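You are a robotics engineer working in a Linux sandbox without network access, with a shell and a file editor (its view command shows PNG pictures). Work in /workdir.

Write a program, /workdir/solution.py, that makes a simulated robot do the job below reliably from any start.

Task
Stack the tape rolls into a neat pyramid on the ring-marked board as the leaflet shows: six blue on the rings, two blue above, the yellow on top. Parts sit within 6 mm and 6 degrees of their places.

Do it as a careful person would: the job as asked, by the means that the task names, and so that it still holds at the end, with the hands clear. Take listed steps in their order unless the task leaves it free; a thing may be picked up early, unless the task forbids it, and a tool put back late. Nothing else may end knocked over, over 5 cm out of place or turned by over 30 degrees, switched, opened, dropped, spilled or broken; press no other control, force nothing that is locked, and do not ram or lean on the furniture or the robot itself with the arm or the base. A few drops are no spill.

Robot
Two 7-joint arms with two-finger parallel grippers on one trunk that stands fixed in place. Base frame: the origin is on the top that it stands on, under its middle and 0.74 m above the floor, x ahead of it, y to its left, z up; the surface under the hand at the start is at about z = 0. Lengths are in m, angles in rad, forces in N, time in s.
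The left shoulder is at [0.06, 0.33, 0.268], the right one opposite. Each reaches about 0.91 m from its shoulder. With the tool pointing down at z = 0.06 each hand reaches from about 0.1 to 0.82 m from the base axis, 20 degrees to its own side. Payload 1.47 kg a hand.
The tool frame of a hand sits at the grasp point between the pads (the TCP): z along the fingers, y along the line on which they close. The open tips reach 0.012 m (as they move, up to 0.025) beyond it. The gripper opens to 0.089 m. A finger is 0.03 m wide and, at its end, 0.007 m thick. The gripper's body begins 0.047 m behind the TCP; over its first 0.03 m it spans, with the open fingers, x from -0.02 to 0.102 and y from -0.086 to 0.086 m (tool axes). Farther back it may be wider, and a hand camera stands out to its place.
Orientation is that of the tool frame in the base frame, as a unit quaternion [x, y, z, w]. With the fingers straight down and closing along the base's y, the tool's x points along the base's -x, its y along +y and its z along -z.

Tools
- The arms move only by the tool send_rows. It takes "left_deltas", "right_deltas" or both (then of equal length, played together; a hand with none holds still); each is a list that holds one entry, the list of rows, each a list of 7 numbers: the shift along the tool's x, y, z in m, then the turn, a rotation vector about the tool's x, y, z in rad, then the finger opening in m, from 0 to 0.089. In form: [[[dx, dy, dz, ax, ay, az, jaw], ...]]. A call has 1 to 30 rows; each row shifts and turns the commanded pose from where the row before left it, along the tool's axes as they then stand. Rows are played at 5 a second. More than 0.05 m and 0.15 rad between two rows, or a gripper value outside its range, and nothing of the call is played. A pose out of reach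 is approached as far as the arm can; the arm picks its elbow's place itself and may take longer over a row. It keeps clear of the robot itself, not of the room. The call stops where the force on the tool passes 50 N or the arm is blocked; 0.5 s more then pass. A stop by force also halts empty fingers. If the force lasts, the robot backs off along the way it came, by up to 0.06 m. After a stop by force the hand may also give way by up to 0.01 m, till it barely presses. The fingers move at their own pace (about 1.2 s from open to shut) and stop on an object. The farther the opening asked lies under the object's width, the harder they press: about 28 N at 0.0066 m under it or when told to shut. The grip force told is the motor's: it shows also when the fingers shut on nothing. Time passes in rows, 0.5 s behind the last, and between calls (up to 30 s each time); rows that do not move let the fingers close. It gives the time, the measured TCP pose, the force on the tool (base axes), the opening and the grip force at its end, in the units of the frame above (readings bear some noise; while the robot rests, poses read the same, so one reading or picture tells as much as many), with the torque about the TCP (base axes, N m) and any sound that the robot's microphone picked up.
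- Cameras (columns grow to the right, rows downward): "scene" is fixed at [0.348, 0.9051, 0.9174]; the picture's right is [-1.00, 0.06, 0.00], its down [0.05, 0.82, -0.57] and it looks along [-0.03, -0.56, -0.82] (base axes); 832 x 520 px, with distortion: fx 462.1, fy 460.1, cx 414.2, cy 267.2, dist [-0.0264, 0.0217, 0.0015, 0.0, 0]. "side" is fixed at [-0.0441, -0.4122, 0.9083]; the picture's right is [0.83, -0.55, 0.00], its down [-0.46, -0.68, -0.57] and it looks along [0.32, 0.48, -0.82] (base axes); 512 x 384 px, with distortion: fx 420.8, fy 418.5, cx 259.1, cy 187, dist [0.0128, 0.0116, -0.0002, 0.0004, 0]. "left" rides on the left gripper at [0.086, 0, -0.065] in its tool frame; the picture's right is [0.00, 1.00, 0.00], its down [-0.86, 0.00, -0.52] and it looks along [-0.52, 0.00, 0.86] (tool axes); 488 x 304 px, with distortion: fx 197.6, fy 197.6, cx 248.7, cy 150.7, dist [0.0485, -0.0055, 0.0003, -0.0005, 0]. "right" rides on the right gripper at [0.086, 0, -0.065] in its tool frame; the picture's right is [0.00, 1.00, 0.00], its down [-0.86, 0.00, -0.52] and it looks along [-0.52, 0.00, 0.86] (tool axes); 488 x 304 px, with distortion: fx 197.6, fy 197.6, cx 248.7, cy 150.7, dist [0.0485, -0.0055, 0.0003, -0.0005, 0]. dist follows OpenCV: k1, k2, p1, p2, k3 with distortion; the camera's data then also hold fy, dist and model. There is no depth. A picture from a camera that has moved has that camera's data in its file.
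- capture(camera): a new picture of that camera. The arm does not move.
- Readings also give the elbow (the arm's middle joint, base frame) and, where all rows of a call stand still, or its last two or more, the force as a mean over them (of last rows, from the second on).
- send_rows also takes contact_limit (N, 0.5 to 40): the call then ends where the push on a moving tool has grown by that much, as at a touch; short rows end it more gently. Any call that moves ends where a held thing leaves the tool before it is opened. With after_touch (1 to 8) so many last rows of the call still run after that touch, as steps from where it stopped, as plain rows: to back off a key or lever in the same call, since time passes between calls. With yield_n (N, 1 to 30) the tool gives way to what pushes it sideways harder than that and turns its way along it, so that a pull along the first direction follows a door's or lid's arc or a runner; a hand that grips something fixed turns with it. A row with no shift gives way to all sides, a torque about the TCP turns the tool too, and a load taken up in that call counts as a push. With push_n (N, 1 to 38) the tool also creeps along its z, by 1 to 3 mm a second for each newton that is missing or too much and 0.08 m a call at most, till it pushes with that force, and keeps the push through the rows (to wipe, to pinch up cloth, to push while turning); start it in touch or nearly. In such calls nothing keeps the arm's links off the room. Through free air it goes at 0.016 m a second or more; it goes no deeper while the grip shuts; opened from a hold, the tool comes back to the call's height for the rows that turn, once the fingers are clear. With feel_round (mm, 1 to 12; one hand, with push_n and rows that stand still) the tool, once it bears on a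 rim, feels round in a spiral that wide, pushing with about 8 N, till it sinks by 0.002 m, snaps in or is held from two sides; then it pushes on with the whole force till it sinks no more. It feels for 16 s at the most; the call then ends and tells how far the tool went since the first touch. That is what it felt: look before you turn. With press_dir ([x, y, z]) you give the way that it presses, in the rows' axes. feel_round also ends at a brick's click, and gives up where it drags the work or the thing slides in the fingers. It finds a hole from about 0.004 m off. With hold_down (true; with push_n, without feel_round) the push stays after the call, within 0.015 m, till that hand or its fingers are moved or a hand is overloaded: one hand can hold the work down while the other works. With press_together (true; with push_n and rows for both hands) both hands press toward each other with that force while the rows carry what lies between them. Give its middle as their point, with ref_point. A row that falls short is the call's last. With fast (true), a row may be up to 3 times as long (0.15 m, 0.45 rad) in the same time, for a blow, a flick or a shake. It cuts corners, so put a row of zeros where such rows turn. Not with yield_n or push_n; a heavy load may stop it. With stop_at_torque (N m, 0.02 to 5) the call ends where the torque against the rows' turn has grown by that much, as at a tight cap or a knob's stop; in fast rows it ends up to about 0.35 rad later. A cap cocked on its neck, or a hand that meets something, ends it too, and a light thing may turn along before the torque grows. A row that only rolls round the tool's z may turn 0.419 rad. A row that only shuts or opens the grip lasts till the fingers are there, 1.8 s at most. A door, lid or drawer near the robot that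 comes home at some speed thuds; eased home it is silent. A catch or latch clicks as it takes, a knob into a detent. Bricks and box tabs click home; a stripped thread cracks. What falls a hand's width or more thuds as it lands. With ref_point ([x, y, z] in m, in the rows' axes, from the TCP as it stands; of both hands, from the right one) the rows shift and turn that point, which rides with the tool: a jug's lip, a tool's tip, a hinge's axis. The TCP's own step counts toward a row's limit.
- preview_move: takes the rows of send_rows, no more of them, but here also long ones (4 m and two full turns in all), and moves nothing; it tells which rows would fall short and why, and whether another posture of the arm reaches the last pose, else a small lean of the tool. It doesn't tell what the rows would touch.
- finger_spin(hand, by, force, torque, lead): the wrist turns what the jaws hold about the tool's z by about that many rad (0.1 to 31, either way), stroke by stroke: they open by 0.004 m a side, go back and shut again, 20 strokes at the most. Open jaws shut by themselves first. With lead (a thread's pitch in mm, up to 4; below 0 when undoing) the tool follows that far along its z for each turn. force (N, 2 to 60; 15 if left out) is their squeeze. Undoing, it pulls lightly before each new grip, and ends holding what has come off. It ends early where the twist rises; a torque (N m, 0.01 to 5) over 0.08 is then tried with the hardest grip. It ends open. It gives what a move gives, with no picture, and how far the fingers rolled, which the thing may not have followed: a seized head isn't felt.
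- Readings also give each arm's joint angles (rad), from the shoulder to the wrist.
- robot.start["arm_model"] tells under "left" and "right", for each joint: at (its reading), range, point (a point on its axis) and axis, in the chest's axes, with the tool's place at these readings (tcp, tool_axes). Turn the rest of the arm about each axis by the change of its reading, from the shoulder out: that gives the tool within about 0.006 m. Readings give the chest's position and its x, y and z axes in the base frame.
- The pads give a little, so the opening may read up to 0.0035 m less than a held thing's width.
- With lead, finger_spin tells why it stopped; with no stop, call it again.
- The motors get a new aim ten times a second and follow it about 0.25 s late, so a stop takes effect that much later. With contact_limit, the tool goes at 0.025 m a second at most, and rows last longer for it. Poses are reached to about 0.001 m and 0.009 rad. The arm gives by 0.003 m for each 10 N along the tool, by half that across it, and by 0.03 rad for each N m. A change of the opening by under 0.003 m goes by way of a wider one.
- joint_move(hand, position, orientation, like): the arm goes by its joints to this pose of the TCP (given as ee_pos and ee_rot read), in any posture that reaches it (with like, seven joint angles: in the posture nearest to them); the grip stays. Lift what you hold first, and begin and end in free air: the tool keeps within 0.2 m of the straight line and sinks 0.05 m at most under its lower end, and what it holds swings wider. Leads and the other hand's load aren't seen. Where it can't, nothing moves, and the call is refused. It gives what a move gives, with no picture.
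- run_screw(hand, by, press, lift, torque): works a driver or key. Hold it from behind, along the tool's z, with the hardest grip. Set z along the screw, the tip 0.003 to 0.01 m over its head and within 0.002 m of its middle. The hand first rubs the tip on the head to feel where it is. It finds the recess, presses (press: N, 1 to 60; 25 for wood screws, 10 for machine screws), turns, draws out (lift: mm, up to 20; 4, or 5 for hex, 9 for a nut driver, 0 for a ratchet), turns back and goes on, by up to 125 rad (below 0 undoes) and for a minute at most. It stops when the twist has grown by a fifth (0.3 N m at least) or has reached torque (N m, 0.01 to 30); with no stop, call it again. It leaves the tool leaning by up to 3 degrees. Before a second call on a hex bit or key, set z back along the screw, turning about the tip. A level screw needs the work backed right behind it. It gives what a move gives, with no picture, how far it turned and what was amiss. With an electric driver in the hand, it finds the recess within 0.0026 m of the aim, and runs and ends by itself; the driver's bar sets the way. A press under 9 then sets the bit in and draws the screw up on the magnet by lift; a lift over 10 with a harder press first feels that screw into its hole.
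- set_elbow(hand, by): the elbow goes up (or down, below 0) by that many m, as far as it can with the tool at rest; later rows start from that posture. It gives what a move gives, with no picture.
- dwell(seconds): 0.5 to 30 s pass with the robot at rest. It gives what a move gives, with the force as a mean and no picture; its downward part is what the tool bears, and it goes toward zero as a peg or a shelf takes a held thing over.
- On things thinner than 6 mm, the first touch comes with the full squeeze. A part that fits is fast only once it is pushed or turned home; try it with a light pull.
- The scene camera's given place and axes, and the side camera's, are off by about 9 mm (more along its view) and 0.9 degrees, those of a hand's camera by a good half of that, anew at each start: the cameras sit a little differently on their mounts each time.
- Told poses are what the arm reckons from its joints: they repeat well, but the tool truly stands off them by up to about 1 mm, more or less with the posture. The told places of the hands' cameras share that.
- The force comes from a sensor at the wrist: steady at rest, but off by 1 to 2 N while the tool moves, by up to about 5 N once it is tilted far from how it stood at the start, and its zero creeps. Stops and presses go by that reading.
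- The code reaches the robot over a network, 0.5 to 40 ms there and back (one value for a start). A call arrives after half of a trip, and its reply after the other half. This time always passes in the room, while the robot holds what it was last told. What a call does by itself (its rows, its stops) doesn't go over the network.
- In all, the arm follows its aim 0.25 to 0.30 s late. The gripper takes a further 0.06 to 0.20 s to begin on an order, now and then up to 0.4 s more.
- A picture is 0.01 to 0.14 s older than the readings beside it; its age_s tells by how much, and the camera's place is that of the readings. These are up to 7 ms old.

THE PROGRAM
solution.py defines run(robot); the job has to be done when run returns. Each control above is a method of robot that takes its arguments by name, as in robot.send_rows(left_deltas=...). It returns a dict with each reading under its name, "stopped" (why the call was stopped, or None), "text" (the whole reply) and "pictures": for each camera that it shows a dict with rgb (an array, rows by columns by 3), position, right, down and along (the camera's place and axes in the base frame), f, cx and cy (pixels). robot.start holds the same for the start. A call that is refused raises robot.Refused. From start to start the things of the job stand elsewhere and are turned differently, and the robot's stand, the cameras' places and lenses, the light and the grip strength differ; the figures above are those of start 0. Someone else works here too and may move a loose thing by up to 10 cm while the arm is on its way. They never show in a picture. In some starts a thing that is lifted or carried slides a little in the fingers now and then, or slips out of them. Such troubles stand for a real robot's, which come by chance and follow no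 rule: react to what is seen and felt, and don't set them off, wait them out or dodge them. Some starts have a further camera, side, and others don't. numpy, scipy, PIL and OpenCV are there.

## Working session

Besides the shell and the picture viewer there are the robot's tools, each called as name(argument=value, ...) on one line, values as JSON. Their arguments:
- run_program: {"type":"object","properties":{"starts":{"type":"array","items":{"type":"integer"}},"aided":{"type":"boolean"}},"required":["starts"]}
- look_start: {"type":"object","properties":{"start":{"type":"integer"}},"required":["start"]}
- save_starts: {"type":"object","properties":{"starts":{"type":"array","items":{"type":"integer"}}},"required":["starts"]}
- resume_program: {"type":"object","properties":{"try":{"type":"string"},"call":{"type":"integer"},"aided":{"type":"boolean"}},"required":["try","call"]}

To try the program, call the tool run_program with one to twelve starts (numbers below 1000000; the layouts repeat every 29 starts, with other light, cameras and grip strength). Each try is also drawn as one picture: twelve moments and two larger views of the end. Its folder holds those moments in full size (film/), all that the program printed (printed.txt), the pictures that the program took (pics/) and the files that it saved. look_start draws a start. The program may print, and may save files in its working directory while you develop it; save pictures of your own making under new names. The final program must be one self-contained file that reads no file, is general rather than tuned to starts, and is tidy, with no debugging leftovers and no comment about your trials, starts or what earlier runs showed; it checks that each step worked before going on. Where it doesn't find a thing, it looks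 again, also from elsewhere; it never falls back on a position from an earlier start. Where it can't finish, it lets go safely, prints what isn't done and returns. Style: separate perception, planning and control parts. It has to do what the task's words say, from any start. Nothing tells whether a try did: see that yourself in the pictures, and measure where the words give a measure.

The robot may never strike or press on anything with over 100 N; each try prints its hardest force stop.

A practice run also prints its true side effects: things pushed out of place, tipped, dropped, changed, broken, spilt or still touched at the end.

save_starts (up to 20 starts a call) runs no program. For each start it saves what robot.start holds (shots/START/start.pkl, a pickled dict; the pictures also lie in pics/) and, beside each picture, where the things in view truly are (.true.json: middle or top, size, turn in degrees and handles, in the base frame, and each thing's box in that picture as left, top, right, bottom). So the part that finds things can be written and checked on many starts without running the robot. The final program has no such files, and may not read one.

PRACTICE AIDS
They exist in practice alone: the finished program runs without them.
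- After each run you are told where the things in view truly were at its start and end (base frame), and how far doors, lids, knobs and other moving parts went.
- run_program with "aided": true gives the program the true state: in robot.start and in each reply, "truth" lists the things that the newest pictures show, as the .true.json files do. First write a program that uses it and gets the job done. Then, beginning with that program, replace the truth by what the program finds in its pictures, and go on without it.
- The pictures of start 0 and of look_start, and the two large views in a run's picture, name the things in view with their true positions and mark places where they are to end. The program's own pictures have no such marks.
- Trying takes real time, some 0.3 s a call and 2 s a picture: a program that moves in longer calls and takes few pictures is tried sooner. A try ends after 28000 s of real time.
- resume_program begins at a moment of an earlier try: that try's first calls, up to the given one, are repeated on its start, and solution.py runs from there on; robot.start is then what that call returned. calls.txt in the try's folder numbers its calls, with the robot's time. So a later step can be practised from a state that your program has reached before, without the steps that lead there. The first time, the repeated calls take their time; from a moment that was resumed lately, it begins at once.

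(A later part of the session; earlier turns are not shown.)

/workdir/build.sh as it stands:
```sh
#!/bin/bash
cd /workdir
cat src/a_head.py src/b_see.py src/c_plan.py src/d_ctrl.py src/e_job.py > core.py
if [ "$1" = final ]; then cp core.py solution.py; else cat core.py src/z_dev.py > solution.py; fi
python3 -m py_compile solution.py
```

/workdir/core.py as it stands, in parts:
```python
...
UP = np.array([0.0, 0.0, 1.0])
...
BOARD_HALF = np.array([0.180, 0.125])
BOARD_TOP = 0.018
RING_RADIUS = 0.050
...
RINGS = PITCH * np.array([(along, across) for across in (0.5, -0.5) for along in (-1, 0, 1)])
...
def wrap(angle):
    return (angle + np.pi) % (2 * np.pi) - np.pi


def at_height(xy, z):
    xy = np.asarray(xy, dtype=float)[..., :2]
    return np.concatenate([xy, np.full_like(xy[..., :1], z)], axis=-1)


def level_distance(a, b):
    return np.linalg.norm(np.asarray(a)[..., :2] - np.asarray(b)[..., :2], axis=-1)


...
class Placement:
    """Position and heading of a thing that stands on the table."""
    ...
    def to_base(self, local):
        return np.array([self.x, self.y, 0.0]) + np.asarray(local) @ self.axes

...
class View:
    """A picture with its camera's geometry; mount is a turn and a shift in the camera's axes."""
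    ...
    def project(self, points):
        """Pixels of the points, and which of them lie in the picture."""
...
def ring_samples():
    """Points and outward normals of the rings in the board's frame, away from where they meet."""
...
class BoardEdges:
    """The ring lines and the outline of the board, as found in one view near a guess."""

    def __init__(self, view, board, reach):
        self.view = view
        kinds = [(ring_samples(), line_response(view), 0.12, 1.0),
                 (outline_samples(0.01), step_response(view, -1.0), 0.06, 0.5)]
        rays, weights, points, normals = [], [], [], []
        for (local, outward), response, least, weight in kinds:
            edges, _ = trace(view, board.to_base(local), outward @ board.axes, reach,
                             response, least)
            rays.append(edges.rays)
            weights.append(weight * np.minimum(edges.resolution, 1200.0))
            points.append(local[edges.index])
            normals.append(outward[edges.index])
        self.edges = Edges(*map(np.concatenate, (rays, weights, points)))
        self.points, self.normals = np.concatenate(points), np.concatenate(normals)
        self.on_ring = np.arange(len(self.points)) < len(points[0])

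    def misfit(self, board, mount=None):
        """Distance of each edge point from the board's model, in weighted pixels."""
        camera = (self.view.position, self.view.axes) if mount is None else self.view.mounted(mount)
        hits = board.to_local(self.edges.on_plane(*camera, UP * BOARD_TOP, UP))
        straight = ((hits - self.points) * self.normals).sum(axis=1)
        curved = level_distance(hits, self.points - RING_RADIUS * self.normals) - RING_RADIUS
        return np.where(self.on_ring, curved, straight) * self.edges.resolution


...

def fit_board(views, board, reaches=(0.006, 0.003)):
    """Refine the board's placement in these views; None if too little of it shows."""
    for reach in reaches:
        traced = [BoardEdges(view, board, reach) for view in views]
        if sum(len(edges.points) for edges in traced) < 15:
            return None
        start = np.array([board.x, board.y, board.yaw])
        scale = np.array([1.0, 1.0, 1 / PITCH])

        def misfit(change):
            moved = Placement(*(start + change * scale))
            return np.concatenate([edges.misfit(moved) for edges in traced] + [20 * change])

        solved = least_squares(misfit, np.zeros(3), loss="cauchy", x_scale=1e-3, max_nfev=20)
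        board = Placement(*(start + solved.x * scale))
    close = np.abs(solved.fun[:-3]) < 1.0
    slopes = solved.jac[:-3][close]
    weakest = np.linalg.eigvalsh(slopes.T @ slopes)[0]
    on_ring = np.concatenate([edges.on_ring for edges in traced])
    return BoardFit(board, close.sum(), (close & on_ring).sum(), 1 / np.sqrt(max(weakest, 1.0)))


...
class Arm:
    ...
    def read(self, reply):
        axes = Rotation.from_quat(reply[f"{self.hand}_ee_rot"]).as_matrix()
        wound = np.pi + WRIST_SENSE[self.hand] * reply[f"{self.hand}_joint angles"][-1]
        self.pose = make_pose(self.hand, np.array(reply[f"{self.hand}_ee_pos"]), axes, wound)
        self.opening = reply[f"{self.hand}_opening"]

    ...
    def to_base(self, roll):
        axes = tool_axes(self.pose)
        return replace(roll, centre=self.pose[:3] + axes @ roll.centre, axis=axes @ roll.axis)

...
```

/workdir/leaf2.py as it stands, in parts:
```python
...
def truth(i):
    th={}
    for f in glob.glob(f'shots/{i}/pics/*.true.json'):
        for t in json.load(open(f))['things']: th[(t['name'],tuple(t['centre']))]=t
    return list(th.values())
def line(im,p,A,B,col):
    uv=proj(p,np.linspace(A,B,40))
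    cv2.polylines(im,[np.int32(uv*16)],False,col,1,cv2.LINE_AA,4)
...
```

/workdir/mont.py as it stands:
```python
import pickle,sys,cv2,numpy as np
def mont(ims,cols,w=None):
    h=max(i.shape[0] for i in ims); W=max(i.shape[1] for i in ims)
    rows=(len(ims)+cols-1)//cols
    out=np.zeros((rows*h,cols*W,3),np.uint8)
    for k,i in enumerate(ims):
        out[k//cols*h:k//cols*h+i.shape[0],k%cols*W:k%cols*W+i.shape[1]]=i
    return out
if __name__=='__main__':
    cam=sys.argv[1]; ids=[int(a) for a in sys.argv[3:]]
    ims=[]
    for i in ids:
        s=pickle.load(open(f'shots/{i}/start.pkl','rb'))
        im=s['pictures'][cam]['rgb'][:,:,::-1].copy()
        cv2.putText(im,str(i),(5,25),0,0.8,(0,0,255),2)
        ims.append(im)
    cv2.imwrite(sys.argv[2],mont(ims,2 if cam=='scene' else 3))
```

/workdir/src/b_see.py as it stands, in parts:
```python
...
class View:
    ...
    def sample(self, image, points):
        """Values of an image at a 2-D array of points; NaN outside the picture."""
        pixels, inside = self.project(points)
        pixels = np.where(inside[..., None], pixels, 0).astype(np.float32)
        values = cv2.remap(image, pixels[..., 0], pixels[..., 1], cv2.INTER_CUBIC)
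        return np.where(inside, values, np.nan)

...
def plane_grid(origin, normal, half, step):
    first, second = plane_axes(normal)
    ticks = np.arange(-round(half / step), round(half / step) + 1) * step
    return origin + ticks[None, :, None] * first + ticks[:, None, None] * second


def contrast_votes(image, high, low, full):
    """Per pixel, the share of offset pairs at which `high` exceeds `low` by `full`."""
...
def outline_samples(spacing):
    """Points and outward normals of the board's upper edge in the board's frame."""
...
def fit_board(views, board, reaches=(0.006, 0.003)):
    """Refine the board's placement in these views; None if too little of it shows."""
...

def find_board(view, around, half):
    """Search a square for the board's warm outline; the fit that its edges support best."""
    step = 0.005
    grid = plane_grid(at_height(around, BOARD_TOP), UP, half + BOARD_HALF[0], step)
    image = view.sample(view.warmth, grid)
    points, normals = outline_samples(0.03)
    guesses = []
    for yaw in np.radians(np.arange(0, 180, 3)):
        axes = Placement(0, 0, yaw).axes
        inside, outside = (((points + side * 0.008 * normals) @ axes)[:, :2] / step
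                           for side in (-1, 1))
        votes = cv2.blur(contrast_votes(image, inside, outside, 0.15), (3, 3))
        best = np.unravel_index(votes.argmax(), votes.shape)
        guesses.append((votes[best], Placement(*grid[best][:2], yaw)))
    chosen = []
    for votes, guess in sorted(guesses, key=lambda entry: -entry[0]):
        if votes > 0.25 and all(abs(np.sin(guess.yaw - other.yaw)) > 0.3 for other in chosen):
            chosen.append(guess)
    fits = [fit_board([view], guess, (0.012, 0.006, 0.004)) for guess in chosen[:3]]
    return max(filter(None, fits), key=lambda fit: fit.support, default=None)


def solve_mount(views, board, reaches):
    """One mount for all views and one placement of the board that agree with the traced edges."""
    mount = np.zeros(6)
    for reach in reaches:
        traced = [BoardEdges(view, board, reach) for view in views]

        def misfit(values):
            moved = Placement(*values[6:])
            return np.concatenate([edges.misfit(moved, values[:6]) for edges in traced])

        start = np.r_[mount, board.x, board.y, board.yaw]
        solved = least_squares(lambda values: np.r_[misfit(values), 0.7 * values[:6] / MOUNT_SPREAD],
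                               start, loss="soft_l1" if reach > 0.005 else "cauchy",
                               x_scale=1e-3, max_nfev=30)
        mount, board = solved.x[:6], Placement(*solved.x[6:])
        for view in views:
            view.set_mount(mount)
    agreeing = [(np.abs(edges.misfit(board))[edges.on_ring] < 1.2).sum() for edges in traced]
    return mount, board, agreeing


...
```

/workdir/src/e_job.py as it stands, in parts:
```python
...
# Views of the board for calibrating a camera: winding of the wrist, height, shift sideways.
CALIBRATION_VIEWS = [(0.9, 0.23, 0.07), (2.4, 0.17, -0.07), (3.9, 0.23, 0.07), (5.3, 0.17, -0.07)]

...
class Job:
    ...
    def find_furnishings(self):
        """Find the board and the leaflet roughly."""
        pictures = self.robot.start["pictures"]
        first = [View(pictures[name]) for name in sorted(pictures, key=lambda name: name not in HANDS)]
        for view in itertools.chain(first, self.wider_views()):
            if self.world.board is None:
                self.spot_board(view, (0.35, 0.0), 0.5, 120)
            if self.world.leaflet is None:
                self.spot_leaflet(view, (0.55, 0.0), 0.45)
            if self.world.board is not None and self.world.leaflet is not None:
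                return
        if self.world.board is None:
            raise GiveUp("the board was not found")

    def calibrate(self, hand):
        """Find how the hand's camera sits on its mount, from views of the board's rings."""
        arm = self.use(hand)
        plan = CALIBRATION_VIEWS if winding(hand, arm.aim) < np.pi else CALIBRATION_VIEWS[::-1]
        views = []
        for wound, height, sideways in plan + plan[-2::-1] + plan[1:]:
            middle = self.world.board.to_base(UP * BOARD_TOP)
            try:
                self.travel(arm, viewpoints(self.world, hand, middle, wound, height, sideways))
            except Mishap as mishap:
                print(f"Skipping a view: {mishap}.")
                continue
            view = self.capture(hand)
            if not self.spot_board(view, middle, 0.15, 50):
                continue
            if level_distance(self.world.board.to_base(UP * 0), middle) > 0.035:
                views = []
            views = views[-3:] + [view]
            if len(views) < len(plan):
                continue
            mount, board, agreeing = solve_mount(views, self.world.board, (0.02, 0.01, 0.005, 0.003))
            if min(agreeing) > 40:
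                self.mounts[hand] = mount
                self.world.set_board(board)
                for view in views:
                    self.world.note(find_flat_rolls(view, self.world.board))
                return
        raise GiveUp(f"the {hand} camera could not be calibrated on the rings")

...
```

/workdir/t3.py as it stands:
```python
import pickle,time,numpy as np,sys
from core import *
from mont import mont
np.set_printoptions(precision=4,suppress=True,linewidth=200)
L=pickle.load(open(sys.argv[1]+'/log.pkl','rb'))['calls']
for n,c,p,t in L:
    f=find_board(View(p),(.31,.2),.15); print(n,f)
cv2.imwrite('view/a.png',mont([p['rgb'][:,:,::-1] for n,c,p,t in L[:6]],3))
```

View /workdir/view/a.png

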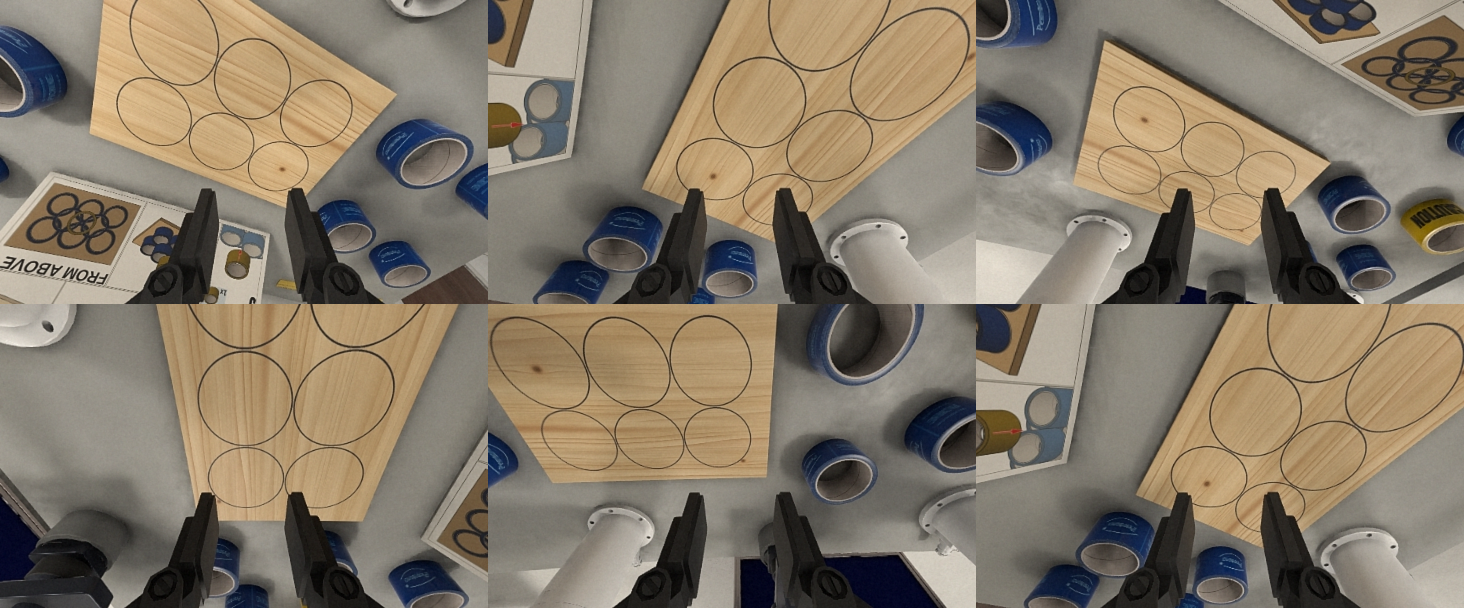

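```bash
cd /workdir && python3 - <<'EOF'
import re
s=open('src/b_see.py').read()
old=s[s.index("def find_board(view"):s.index("def solve_mount")]
new='''def ring_votes(view, grid, step):
    """Per point of a grid on the board's plane, the share of a ring around it that is a dark line."""
    brush = np.ones((7, 7))
    filled = cv2.morphologyEx(view.grey, cv2.MORPH_CLOSE, brush)
    on_wood = cv2.morphologyEx(view.warmth, cv2.MORPH_CLOSE, brush) > 0.08
    dark = np.clip((filled - view.grey) / (filled + 10) / 0.15 - 0.6, 0, 1) * on_wood
    lines = np.nan_to_num(view.sample(cv2.dilate(dark, np.ones((3, 3))), grid)).astype(np.float32)
    radii = level_distance(plane_grid(np.zeros(3), UP, RING_RADIUS + step, step), np.zeros(2))
    ring, inner = (np.abs(radii - radius) < 0.6 * step for radius in (RING_RADIUS, 0.7 * RING_RADIUS))
    return cv2.dilate(cv2.filter2D(lines, -1, ring / ring.sum() - inner / inner.sum()), np.ones((2, 2)))


def find_board(view, around, half):
    """Search a square for the board's warm outline and its rings; the fit with the best support."""
    step = 0.005
    grid = plane_grid(at_height(around, BOARD_TOP), UP, half + BOARD_HALF[0], step)
    image = view.sample(view.warmth, grid)
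    rings = ring_votes(view, grid, step)
    points, normals = outline_samples(0.03)
    guesses = []
    for yaw in np.radians(np.arange(0, 180, 3)):
        axes = Placement(0, 0, yaw).axes
        inside, outside = (((points + side * 0.008 * normals) @ axes)[:, :2] / step
                           for side in (-1, 1))
        votes = cv2.blur(contrast_votes(image, inside, outside, 0.15), (3, 3))
        for column, row in np.rint(RINGS @ axes[:2, :2] / step).astype(int):
            votes += np.roll(rings, (-row, -column), axis=(0, 1)) / len(RINGS)
        best = np.unravel_index(votes.argmax(), votes.shape)
        guesses.append((votes[best], Placement(*grid[best][:2], yaw)))
    chosen = []
    for votes, guess in sorted(guesses, key=lambda entry: -entry[0]):
        if votes > 0.25 and all(abs(np.sin(guess.yaw - other.yaw)) > 0.3 for other in chosen):
            chosen.append(guess)
    fits = [fit_board([view], guess, (0.012, 0.006, 0.004)) for guess in chosen[:3]]
    return max(filter(None, fits), key=lambda fit: fit.support, default=None)


'''
s=s.replace(old,new)
open('src/b_see.py','w').write(s)
s=open('src/e_job.py').read()
s=s.replace("[(0.9, 0.23, 0.07), (2.4, 0.17, -0.07), (3.9, 0.23, 0.07), (5.3, 0.17, -0.07)]","[(0.9, 0.24, 0.07), (2.4, 0.19, -0.07), (3.9, 0.24, 0.07), (5.3, 0.19, -0.07)]")
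open('src/e_job.py','w').write(s)
EOF
./build.sh && python3 t3.py runs/005* | sed 's/np.float64//g;s/np.int64//g' | cut -c1-200; cat t2.py
```

```text
5 BoardFit(board=Placement(x=(0.31296562335564215), y=(0.2093935700966668), yaw=(1.5401759152555066)), support=(133), ring_support=(99), spread=(0.00029939476648419385))
8 BoardFit(board=Placement(x=(0.35629163932436314), y=(0.25868988276646276), yaw=(-0.02097491066169163)), support=(84), ring_support=(59), spread=(0.0005325711915086512))
11 BoardFit(board=Placement(x=(0.30355597092869513), y=(0.20277906545098195), yaw=(1.5364126747632514)), support=(180), ring_support=(112), spread=(0.00034458301697633644))
14 BoardFit(board=Placement(x=(0.25916423603523187), y=(0.1528043833449984), yaw=(3.1116380980361225)), support=(80), ring_support=(55), spread=(0.00045121098459573476))
17 BoardFit(board=Placement(x=(0.30330819967653266), y=(0.20918350637655037), yaw=(1.5334215569547796)), support=(125), ring_support=(87), spread=(0.00028919576427292686))
20 BoardFit(board=Placement(x=(0.25401566770175427), y=(0.2617623359940526), yaw=(-0.033578792250815497)), support=(78), ring_support=(54), spread=(0.0004431151000004764))
23 BoardFit(board=Placement(x=(0.31321933875094055), y=(0.2092829415851536), yaw=(1.5409951229149268)), support=(133), ring_support=(90), spread=(0.00029324863272525676))
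26 BoardFit(board=Placement(x=(0.35628534225112196), y=(0.25857514755484673), yaw=(-0.029595107302211873)), support=(85), ring_support=(60), spread=(0.0004810385132216963))
29 BoardFit(board=Placement(x=(0.30330191799094725), y=(0.2025481549065795), yaw=(1.5363366659153324)), support=(157), ring_support=(104), spread=(0.0003603414575136684))
32 BoardFit(board=Placement(x=(0.2590291870728153), y=(0.1530627367040372), yaw=(3.1130209693141264)), support=(82), ring_support=(57), spread=(0.00042907237529472326))
import pickle,time,numpy as np,sys
from core import *
from leaf2 import truth
np.set_printoptions(precision=4,suppress=True,linewidth=200)
for i in range(int(sys.argv[1]),int(sys.argv[2])):
    s=pickle.load(open(f'shots/{i}/start.pkl','rb')); T=truth(i)
    b=[t for t in T if t['name'].startswith('ring')][0]; l=[t for t in T if t['name']=='leaflet'][0]
    ly=np.radians(l['yaw']+90); lp=np.array(l['centre'][:2])-.0965*direction(ly)[:2]
    for c,p in s['pictures'].items():
        v=View(p); t=time.time(); f=find_board(v,(.35,0),.5); t1=time.time(); k,L=find_leaflet(v,(.55,0),.45); t2=time.time()
        print(i,c,'board',f and (np.round([(f.board.x-b['centre'][0])*1e3,(f.board.y-b['centre'][1])*1e3,np.degrees(wrap(2*(f.board.yaw-np.radians(b['yaw'])))/2)]),int(f.support),int(f.ring_support)),'leaflet',round(float(k),2),L and np.round([(L.x-lp[0])*1e3,(L.y-lp[1])*1e3,np.degrees(L.yaw-ly)]),round(t1-t,1),round(t2-t1,1))
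```

```bash
cd /workdir && cat > t4.py <<'EOF'
import pickle,numpy as np,sys
from core import *
from mont import mont
L=pickle.load(open('runs/005_start0/log.pkl','rb'))['calls']
ims=[]
for n,c,p,t in L[:4]:
    v=View(p)
    f=fit_board([v],Placement(.31,.207,1.54),(0.012,0.006,0.004))
    print(n,f.board,f.support,f.ring_support)
    im=p['rgb'][:,:,::-1].copy(); im=cv2.resize(im,None,fx=1.5,fy=1.5)
    for loc,_ in (ring_samples(),outline_samples(.01)):
        px,ok=v.project(f.board.to_base(loc))
        for q in px[ok]: cv2.circle(im,tuple(((q+.5)*1.5-.5).round().astype(int)),1,(0,0,255),-1)
    ims.append(im)
cv2.imwrite('view/a.png',mont(ims,2))
EOF
python3 t4.py | sed 's/np.float64//g'
```

```text
5 Placement(x=(0.31295460821145044), y=(0.20939510682194304), yaw=(1.540182698880956)) 132 99
8 Placement(x=(0.30496893860953866), y=(0.20732784326889803), yaw=(1.541483540229087)) 67 65
11 Placement(x=(0.30362860810446723), y=(0.20279581114683728), yaw=(1.5369445096896863)) 177 110
14 Placement(x=(0.3119927521138258), y=(0.20291545411519787), yaw=(1.5386392732569665)) 65 64
```

View /workdir/view/a.png

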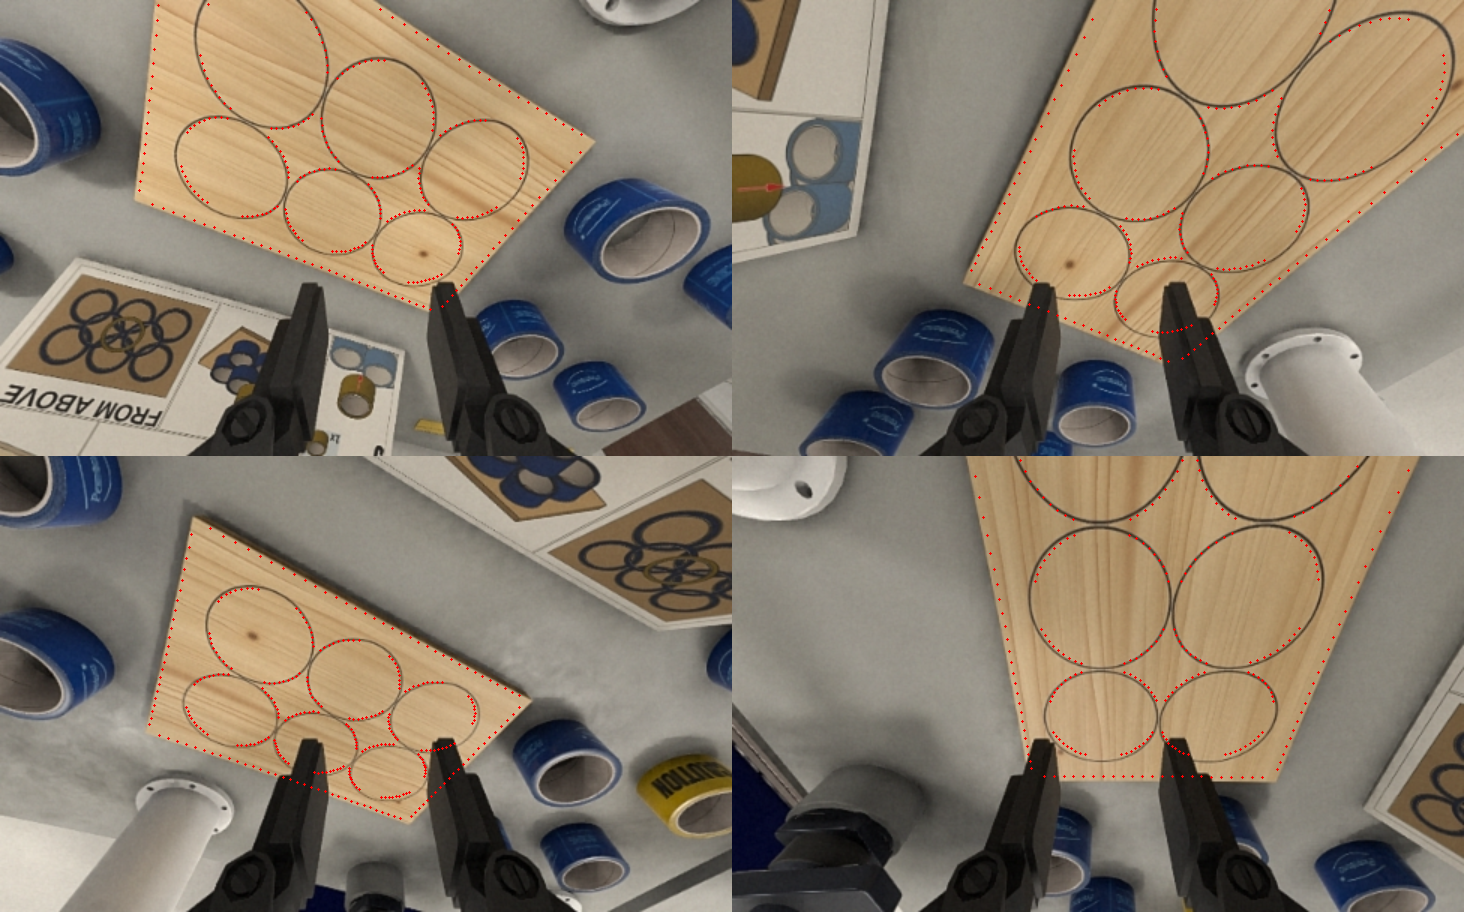

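```bash
cd /workdir && python3 - <<'EOF'
s=open('src/b_see.py').read()
s=s.replace('''    """The ring lines and the outline of the board, as found in one view near a guess."""

    def __init__(self, view, board, reach):''','''    """The ring lines and the outline of the board, as found in one view near a guess.

    An edge counts as found to within a pixel, but to no better than the slack.
    """

    def __init__(self, view, board, reach, slack=0.0008):''')
s=s.replace("np.minimum(edges.resolution, 1200.0)","np.minimum(edges.resolution, 1 / slack)")
s=s.replace('''def fit_board(views, board, reaches=(0.006, 0.003)):''','''def fit_board(views, board, reaches=(0.006, 0.003), slack=0.0008):''')
s=s.replace('''        traced = [BoardEdges(view, board, reach) for view in views]
        if sum(''','''        traced = [BoardEdges(view, board, reach, slack) for view in views]
        if sum(''')
s=s.replace("fit_board([view], guess, (0.012, 0.006, 0.004)) for","fit_board([view], guess, (0.012, 0.008, 0.007), 0.004) for")
open('src/b_see.py','w').write(s)
EOF
./build.sh && python3 t3.py runs/005* | sed 's/np.float64//g;s/np.int64//g' | cut -c1-200
cat > t2b.py <<'EOF'
import pickle,time,numpy as np,sys
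from core import *
from leaf2 import truth
np.set_printoptions(precision=4,suppress=True,linewidth=200)
for i in range(int(sys.argv[1]),int(sys.argv[2])):
    s=pickle.load(open(f'shots/{i}/start.pkl','rb')); T=truth(i)
    b=[t for t in T if t['name'].startswith('ring')][0]
    out=[]
    for c,p in s['pictures'].items():
        v=View(p); f=find_board(v,(.35,0),.5)
        out.append(f"{c} "+(f"{np.hypot(f.board.x-b['centre'][0],f.board.y-b['centre'][1])*1e3:4.0f} {np.degrees(wrap(2*(f.board.yaw-np.radians(b['yaw'])))/2):4.0f} s{f.support:3d} r{f.ring_support:3d}" if f else 'None'))
    print(i,' | '.join(out))
EOF
(python3 t2b.py 0 20 > o1.txt & python3 t2b.py 20 40 > o2.txt; wait); cat o1.txt o2.txt
```

```text
5 BoardFit(board=Placement(x=(0.3140700175558851), y=(0.21009277665736126), yaw=(1.5371684418624114)), support=(281), ring_support=(191), spread=(0.0005029732692266435))
8 BoardFit(board=Placement(x=(0.30424350795048277), y=(0.20863428065611894), yaw=(1.5434675647908487)), support=(237), ring_support=(173), spread=(0.0005708842036941655))
11 BoardFit(board=Placement(x=(0.3025122462135381), y=(0.20188101411267298), yaw=(1.5357178101315396)), support=(285), ring_support=(183), spread=(0.0005104195065327322))
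14 BoardFit(board=Placement(x=(0.3120060602057491), y=(0.20160771812380596), yaw=(1.5396725994766807)), support=(219), ring_support=(155), spread=(0.0006162291564087667))
17 BoardFit(board=Placement(x=(0.302679488312054), y=(0.20887613408282107), yaw=(1.535897474668337)), support=(265), ring_support=(195), spread=(0.000500096139495455))
20 BoardFit(board=Placement(x=(0.30328869897490895), y=(0.20906612142154946), yaw=(1.5374339250529907)), support=(238), ring_support=(172), spread=(0.0005807994853829455))
23 BoardFit(board=Placement(x=(0.31386704370569357), y=(0.20976621734544537), yaw=(1.5389094833927877)), support=(237), ring_support=(165), spread=(0.0006019374864231103))
26 BoardFit(board=Placement(x=(0.30395575433984867), y=(0.20918605776211843), yaw=(1.5366339779199538)), support=(238), ring_support=(173), spread=(0.0005656151176525527))
29 BoardFit(board=Placement(x=(0.3021117956704616), y=(0.20158099229756105), yaw=(1.5355474868158807)), support=(277), ring_support=(179), spread=(0.0005203354941186487))
32 BoardFit(board=Placement(x=(0.31173856329944594), y=(0.20202848846949806), yaw=(1.5420696502338302)), support=(217), ring_support=(151), spread=(0.0006284709188860721))
0 scene    9   -0 s326 r212 | right  106    0 s 54 r 30 | left    3    1 s125 r 72 | side   12    0 s312 r200
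1 scene   19    1 s298 r207 | right    5    1 s113 r 88 | left    6    0 s167 r108 | side   41   -0 s108 r 46
2 scene   14   -1 s324 r213 | right    9    0 s180 r138 | left    8   -0 s247 r175 | side   11   -0 s265 r203
3 scene   26    0 s324 r211 | right None | left    3    0 s187 r127 | side    9    0 s272 r158
4 scene   20   -0 s272 r211 | right  184  -89 s 57 r 23 | left    3    0 s117 r 65 | side   16    0 s304 r198
5 scene   19   -0 s327 r214 | right None | left    5   -0 s185 r127 | side   16    0 s292 r191
6 scene    6    0 s318 r205 | right   15    0 s125 r 84 | left    7   -0 s129 r 75 | side   45   -0 s156 r 71
7 scene   27    1 s319 r205 | right  184  -59 s 65 r 45 | left    4    0 s218 r155 | side    4   -0 s300 r191
8 scene    5   -0 s311 r214 | right   10    0 s 93 r 59 | left    5    1 s257 r181 | side    6   -0 s314 r202
9 scene   22   -0 s297 r210 | right None | left    3    0 s 78 r 37 | side   15    0 s255 r174
10 scene   13   -0 s277 r207 | right    6   -1 s 99 r 76 | left    8   -0 s138 r 83 | side   24   -0 s274 r178
11 scene   12   -0 s330 r216 | right    3    1 s164 r119 | left    8   -0 s228 r162 | side    9   -0 s296 r204
12 scene   29   -0 s222 r159 | right  260    6 s 55 r 30 | left    1   -1 s228 r162 | side    4   -1 s177 r 68
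13 scene    2    0 s306 r214 | right    3   -0 s 52 r 27 | left   10    0 s222 r158 | side    7    1 s296 r208
14 scene   18   -2 s298 r216 | right  104   -0 s 92 r 73 | left    4   -0 s172 r112 | side    9    1 s289 r199
15 scene   26    1 s239 r184 | right  276   82 s 28 r  6 | left   10    1 s 91 r 48 | side   24   -0 s329 r215
16 scene   21    0 s323 r209 | right  244    9 s 58 r 46 | left    5    1 s255 r180 | side   13    1 s304 r208
17 scene   40   -1 s 67 r 39 | right  486   -0 s 39 r 31 | left    7   -1 s157 r103 | side   20   -1 s312 r203
18 scene   12    1 s297 r208 | right  379   21 s 44 r 34 | left    2   -0 s141 r 90 | side   10   -0 s211 r104
19 scene    8   -1 s300 r209 | right   10    5 s 45 r 18 | left    9    0 s129 r 74 | side   15    1 s278 r205
20 scene   16    0 s317 r216 | right    5    0 s187 r153 | left  102   -0 s158 r111 | side  116   -2 s 50 r 19
21 scene   14   -1 s328 r214 | right    4    1 s164 r136 | left    4   -0 s296 r216 | side   34   -1 s187 r125
22 scene   10   -0 s313 r212 | right  230   11 s 78 r 62 | left    2   -0 s255 r180 | side   17   -0 s278 r205
23 scene    3   -0 s280 r212 | right    3   -0 s115 r 90 | left    1   -0 s160 r125 | side   25   -0 s307 r212
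24 scene   17    0 s238 r180 | right   75  -90 s 64 r 45 | left    6    0 s176 r114 | side    7    1 s316 r202
25 scene   26    0 s325 r211 | right   70   90 s 74 r 42 | left    6   -0 s259 r181 | side    7   -0 s299 r202
26 scene   16   -0 s312 r207 | right    3   -0 s 82 r 56 | left    8   -0 s228 r162 | side   14   -0 s286 r199
27 scene    4    0 s300 r206 | right  612   13 s 49 r 32 | left    3    1 s225 r161 | side   11    0 s259 r162
28 scene    9   -0 s330 r216 | right  143  -27 s 58 r 36 | left    8   -0 s132 r 76 | side   22   -0 s259 r197
29 scene   33    0 s328 r214 | right    5    1 s127 r 93 | left    9   -1 s103 r 62 | side   20    0 s261 r158
30 scene   17    1 s322 r208 | right    8    1 s137 r109 | left    7    0 s190 r130 | side   23   -0 s193 r118
31 scene   21    0 s320 r212 | right  179   89 s 51 r 21 | left    5   -0 s230 r162 | side   19   -0 s264 r164
32 scene   20   -0 s300 r189 | right  186  -59 s 61 r 41 | left    4    1 s257 r183 | side   21   -0 s195 r124
33 scene   16   -0 s322 r215 | right   14    0 s137 r101 | left    3    0 s252 r178 | side    2    0 s316 r202
34 scene   10    1 s298 r215 | right  290   17 s 50 r 32 | left    4    1 s121 r 68 | side    4    0 s298 r195
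35 scene   31   -0 s327 r213 | right    7   -0 s 89 r 62 | left    5    0 s103 r 54 | side   10   -1 s305 r211
36 scene   14    1 s309 r208 | right   11    0 s173 r142 | left    4    0 s230 r162 | side   13    0 s307 r197
37 scene   20   -0 s312 r213 | right    8    0 s180 r134 | left    2   -0 s230 r162 | side   16   -0 s246 r142
38 scene   71  -89 s178 r141 | right  203   63 s 32 r 20 | left    2   -0 s160 r106 | side    8   -0 s297 r189
39 scene   10   -1 s262 r197 | right    7    0 s115 r 89 | left    3   -0 s 91 r 47 | side   10    1 s302 r205
```

```bash
cd /workdir && sed -i 's/(0.35, 0.0), 0.5, 120)/(0.35, 0.0), 0.5, 150)/; s/self.spot_board(view, middle, 0.15, 50)/self.spot_board(view, middle, 0.15, 110)/' src/e_job.py && ./build.sh && grep -n "spot_board" src/e_job.py
```

```text
68:    def spot_board(self, view, around, half, least_support):
109:                self.spot_board(view, (0.35, 0.0), 0.5, 150)
130:            if not self.spot_board(view, middle, 0.15, 110):
```

run_program(starts=[0])

```text
start 0: the program ran to its end; ended at 440 s after 263 calls; force stops 0; side effects: none; picture: runs/006_start0/film.png
truly, at the start (base frame, m): ring-marked board middle [0.31, 0.207, 0.009], turned -93.0 degrees; tape roll middle [0.25, 0.484, 0.025], turned -107.0 degrees; tape roll middle [0.186, -0.078, 0.025], turned -128.0 degrees; tape roll middle [0.248, 0.663, 0.025], turned -26.0 degrees; tape roll middle [0.239, -0.23, 0.025], turned 107.0 degrees; tape roll middle [0.432, 0.487, 0.025], turned 82.0 degrees; tape roll middle [0.374, -0.065, 0.025], turned 155.0 degrees; tape roll middle [0.482, 0.67, 0.025], turned 43.0 degrees; tape roll middle [0.571, -0.15, 0.025], turned 109.0 degrees; tape roll middle [0.406, -0.247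, 0.025], turned -120.0 degrees; leaflet middle [0.634, 0.172, 0.133], turned -90.0 degrees
truly, at the end (base frame, m): ring-marked board middle [0.31, 0.207, 0.009], turned -93.0 degrees; tape roll middle [0.313, 0.257, 0.093], turned -152.0 degrees; tape roll middle [0.254, 0.106, 0.043], turned -148.0 degrees; tape roll middle [0.264, 0.311, 0.043], turned -154.0 degrees; tape roll middle [0.308, 0.157, 0.093], turned 145.0 degrees; tape roll middle [0.362, 0.204, 0.043], turned 35.0 degrees; tape roll middle [0.26, 0.209, 0.043], turned -92.0 degrees; tape roll middle [0.366, 0.306, 0.043], turned 2.0 degrees; tape roll middle [0.357, 0.102, 0.043], turned 121.0 degrees; tape roll middle [0.311, 0.207, 0.143], turned -88.0 degrees; clamp disc middle [0.37, -0.79, 0.007], turned -90.0 degrees; filter wheel middle [0.37, -0.925, 0.009], turned -65.0 degrees
[57 102.0] Set down: blue roll, back row, at +0.000 m along the board, 1.2 mm off.
[73 128.7] Set down: blue roll, back row, at +0.102 m along the board, 0.3 mm off.
[89 157.8] Set down: blue roll, back row, at -0.102 m along the board, 0.7 mm off.
[105 186.5] Set down: blue roll, front row, at +0.000 m along the board, 6.6 mm off.
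[139 233.6] Set down: blue roll, front row, at +0.000 m along the board, 5.2 mm off.
[171 276.1] Set down: blue roll, front row, at +0.000 m along the board, 0.5 mm off.
[188 307.0] Set down: blue roll, front row, at -0.102 m along the board, 0.2 mm off.
[204 333.5] Set down: blue roll, front row, at +0.102 m along the board, 0.9 mm off.
[223 366.4] Set down: blue roll, second layer, at +0.051 m along the board, 1.1 mm off.
[239 394.7] Set down: blue roll, second layer, at -0.051 m along the board, 1.0 mm off.
[258 428.9] Set down: yellow roll, top, at +0.000 m along the board, 1.0 mm off.
[261 432.2] The pyramid stands.
```

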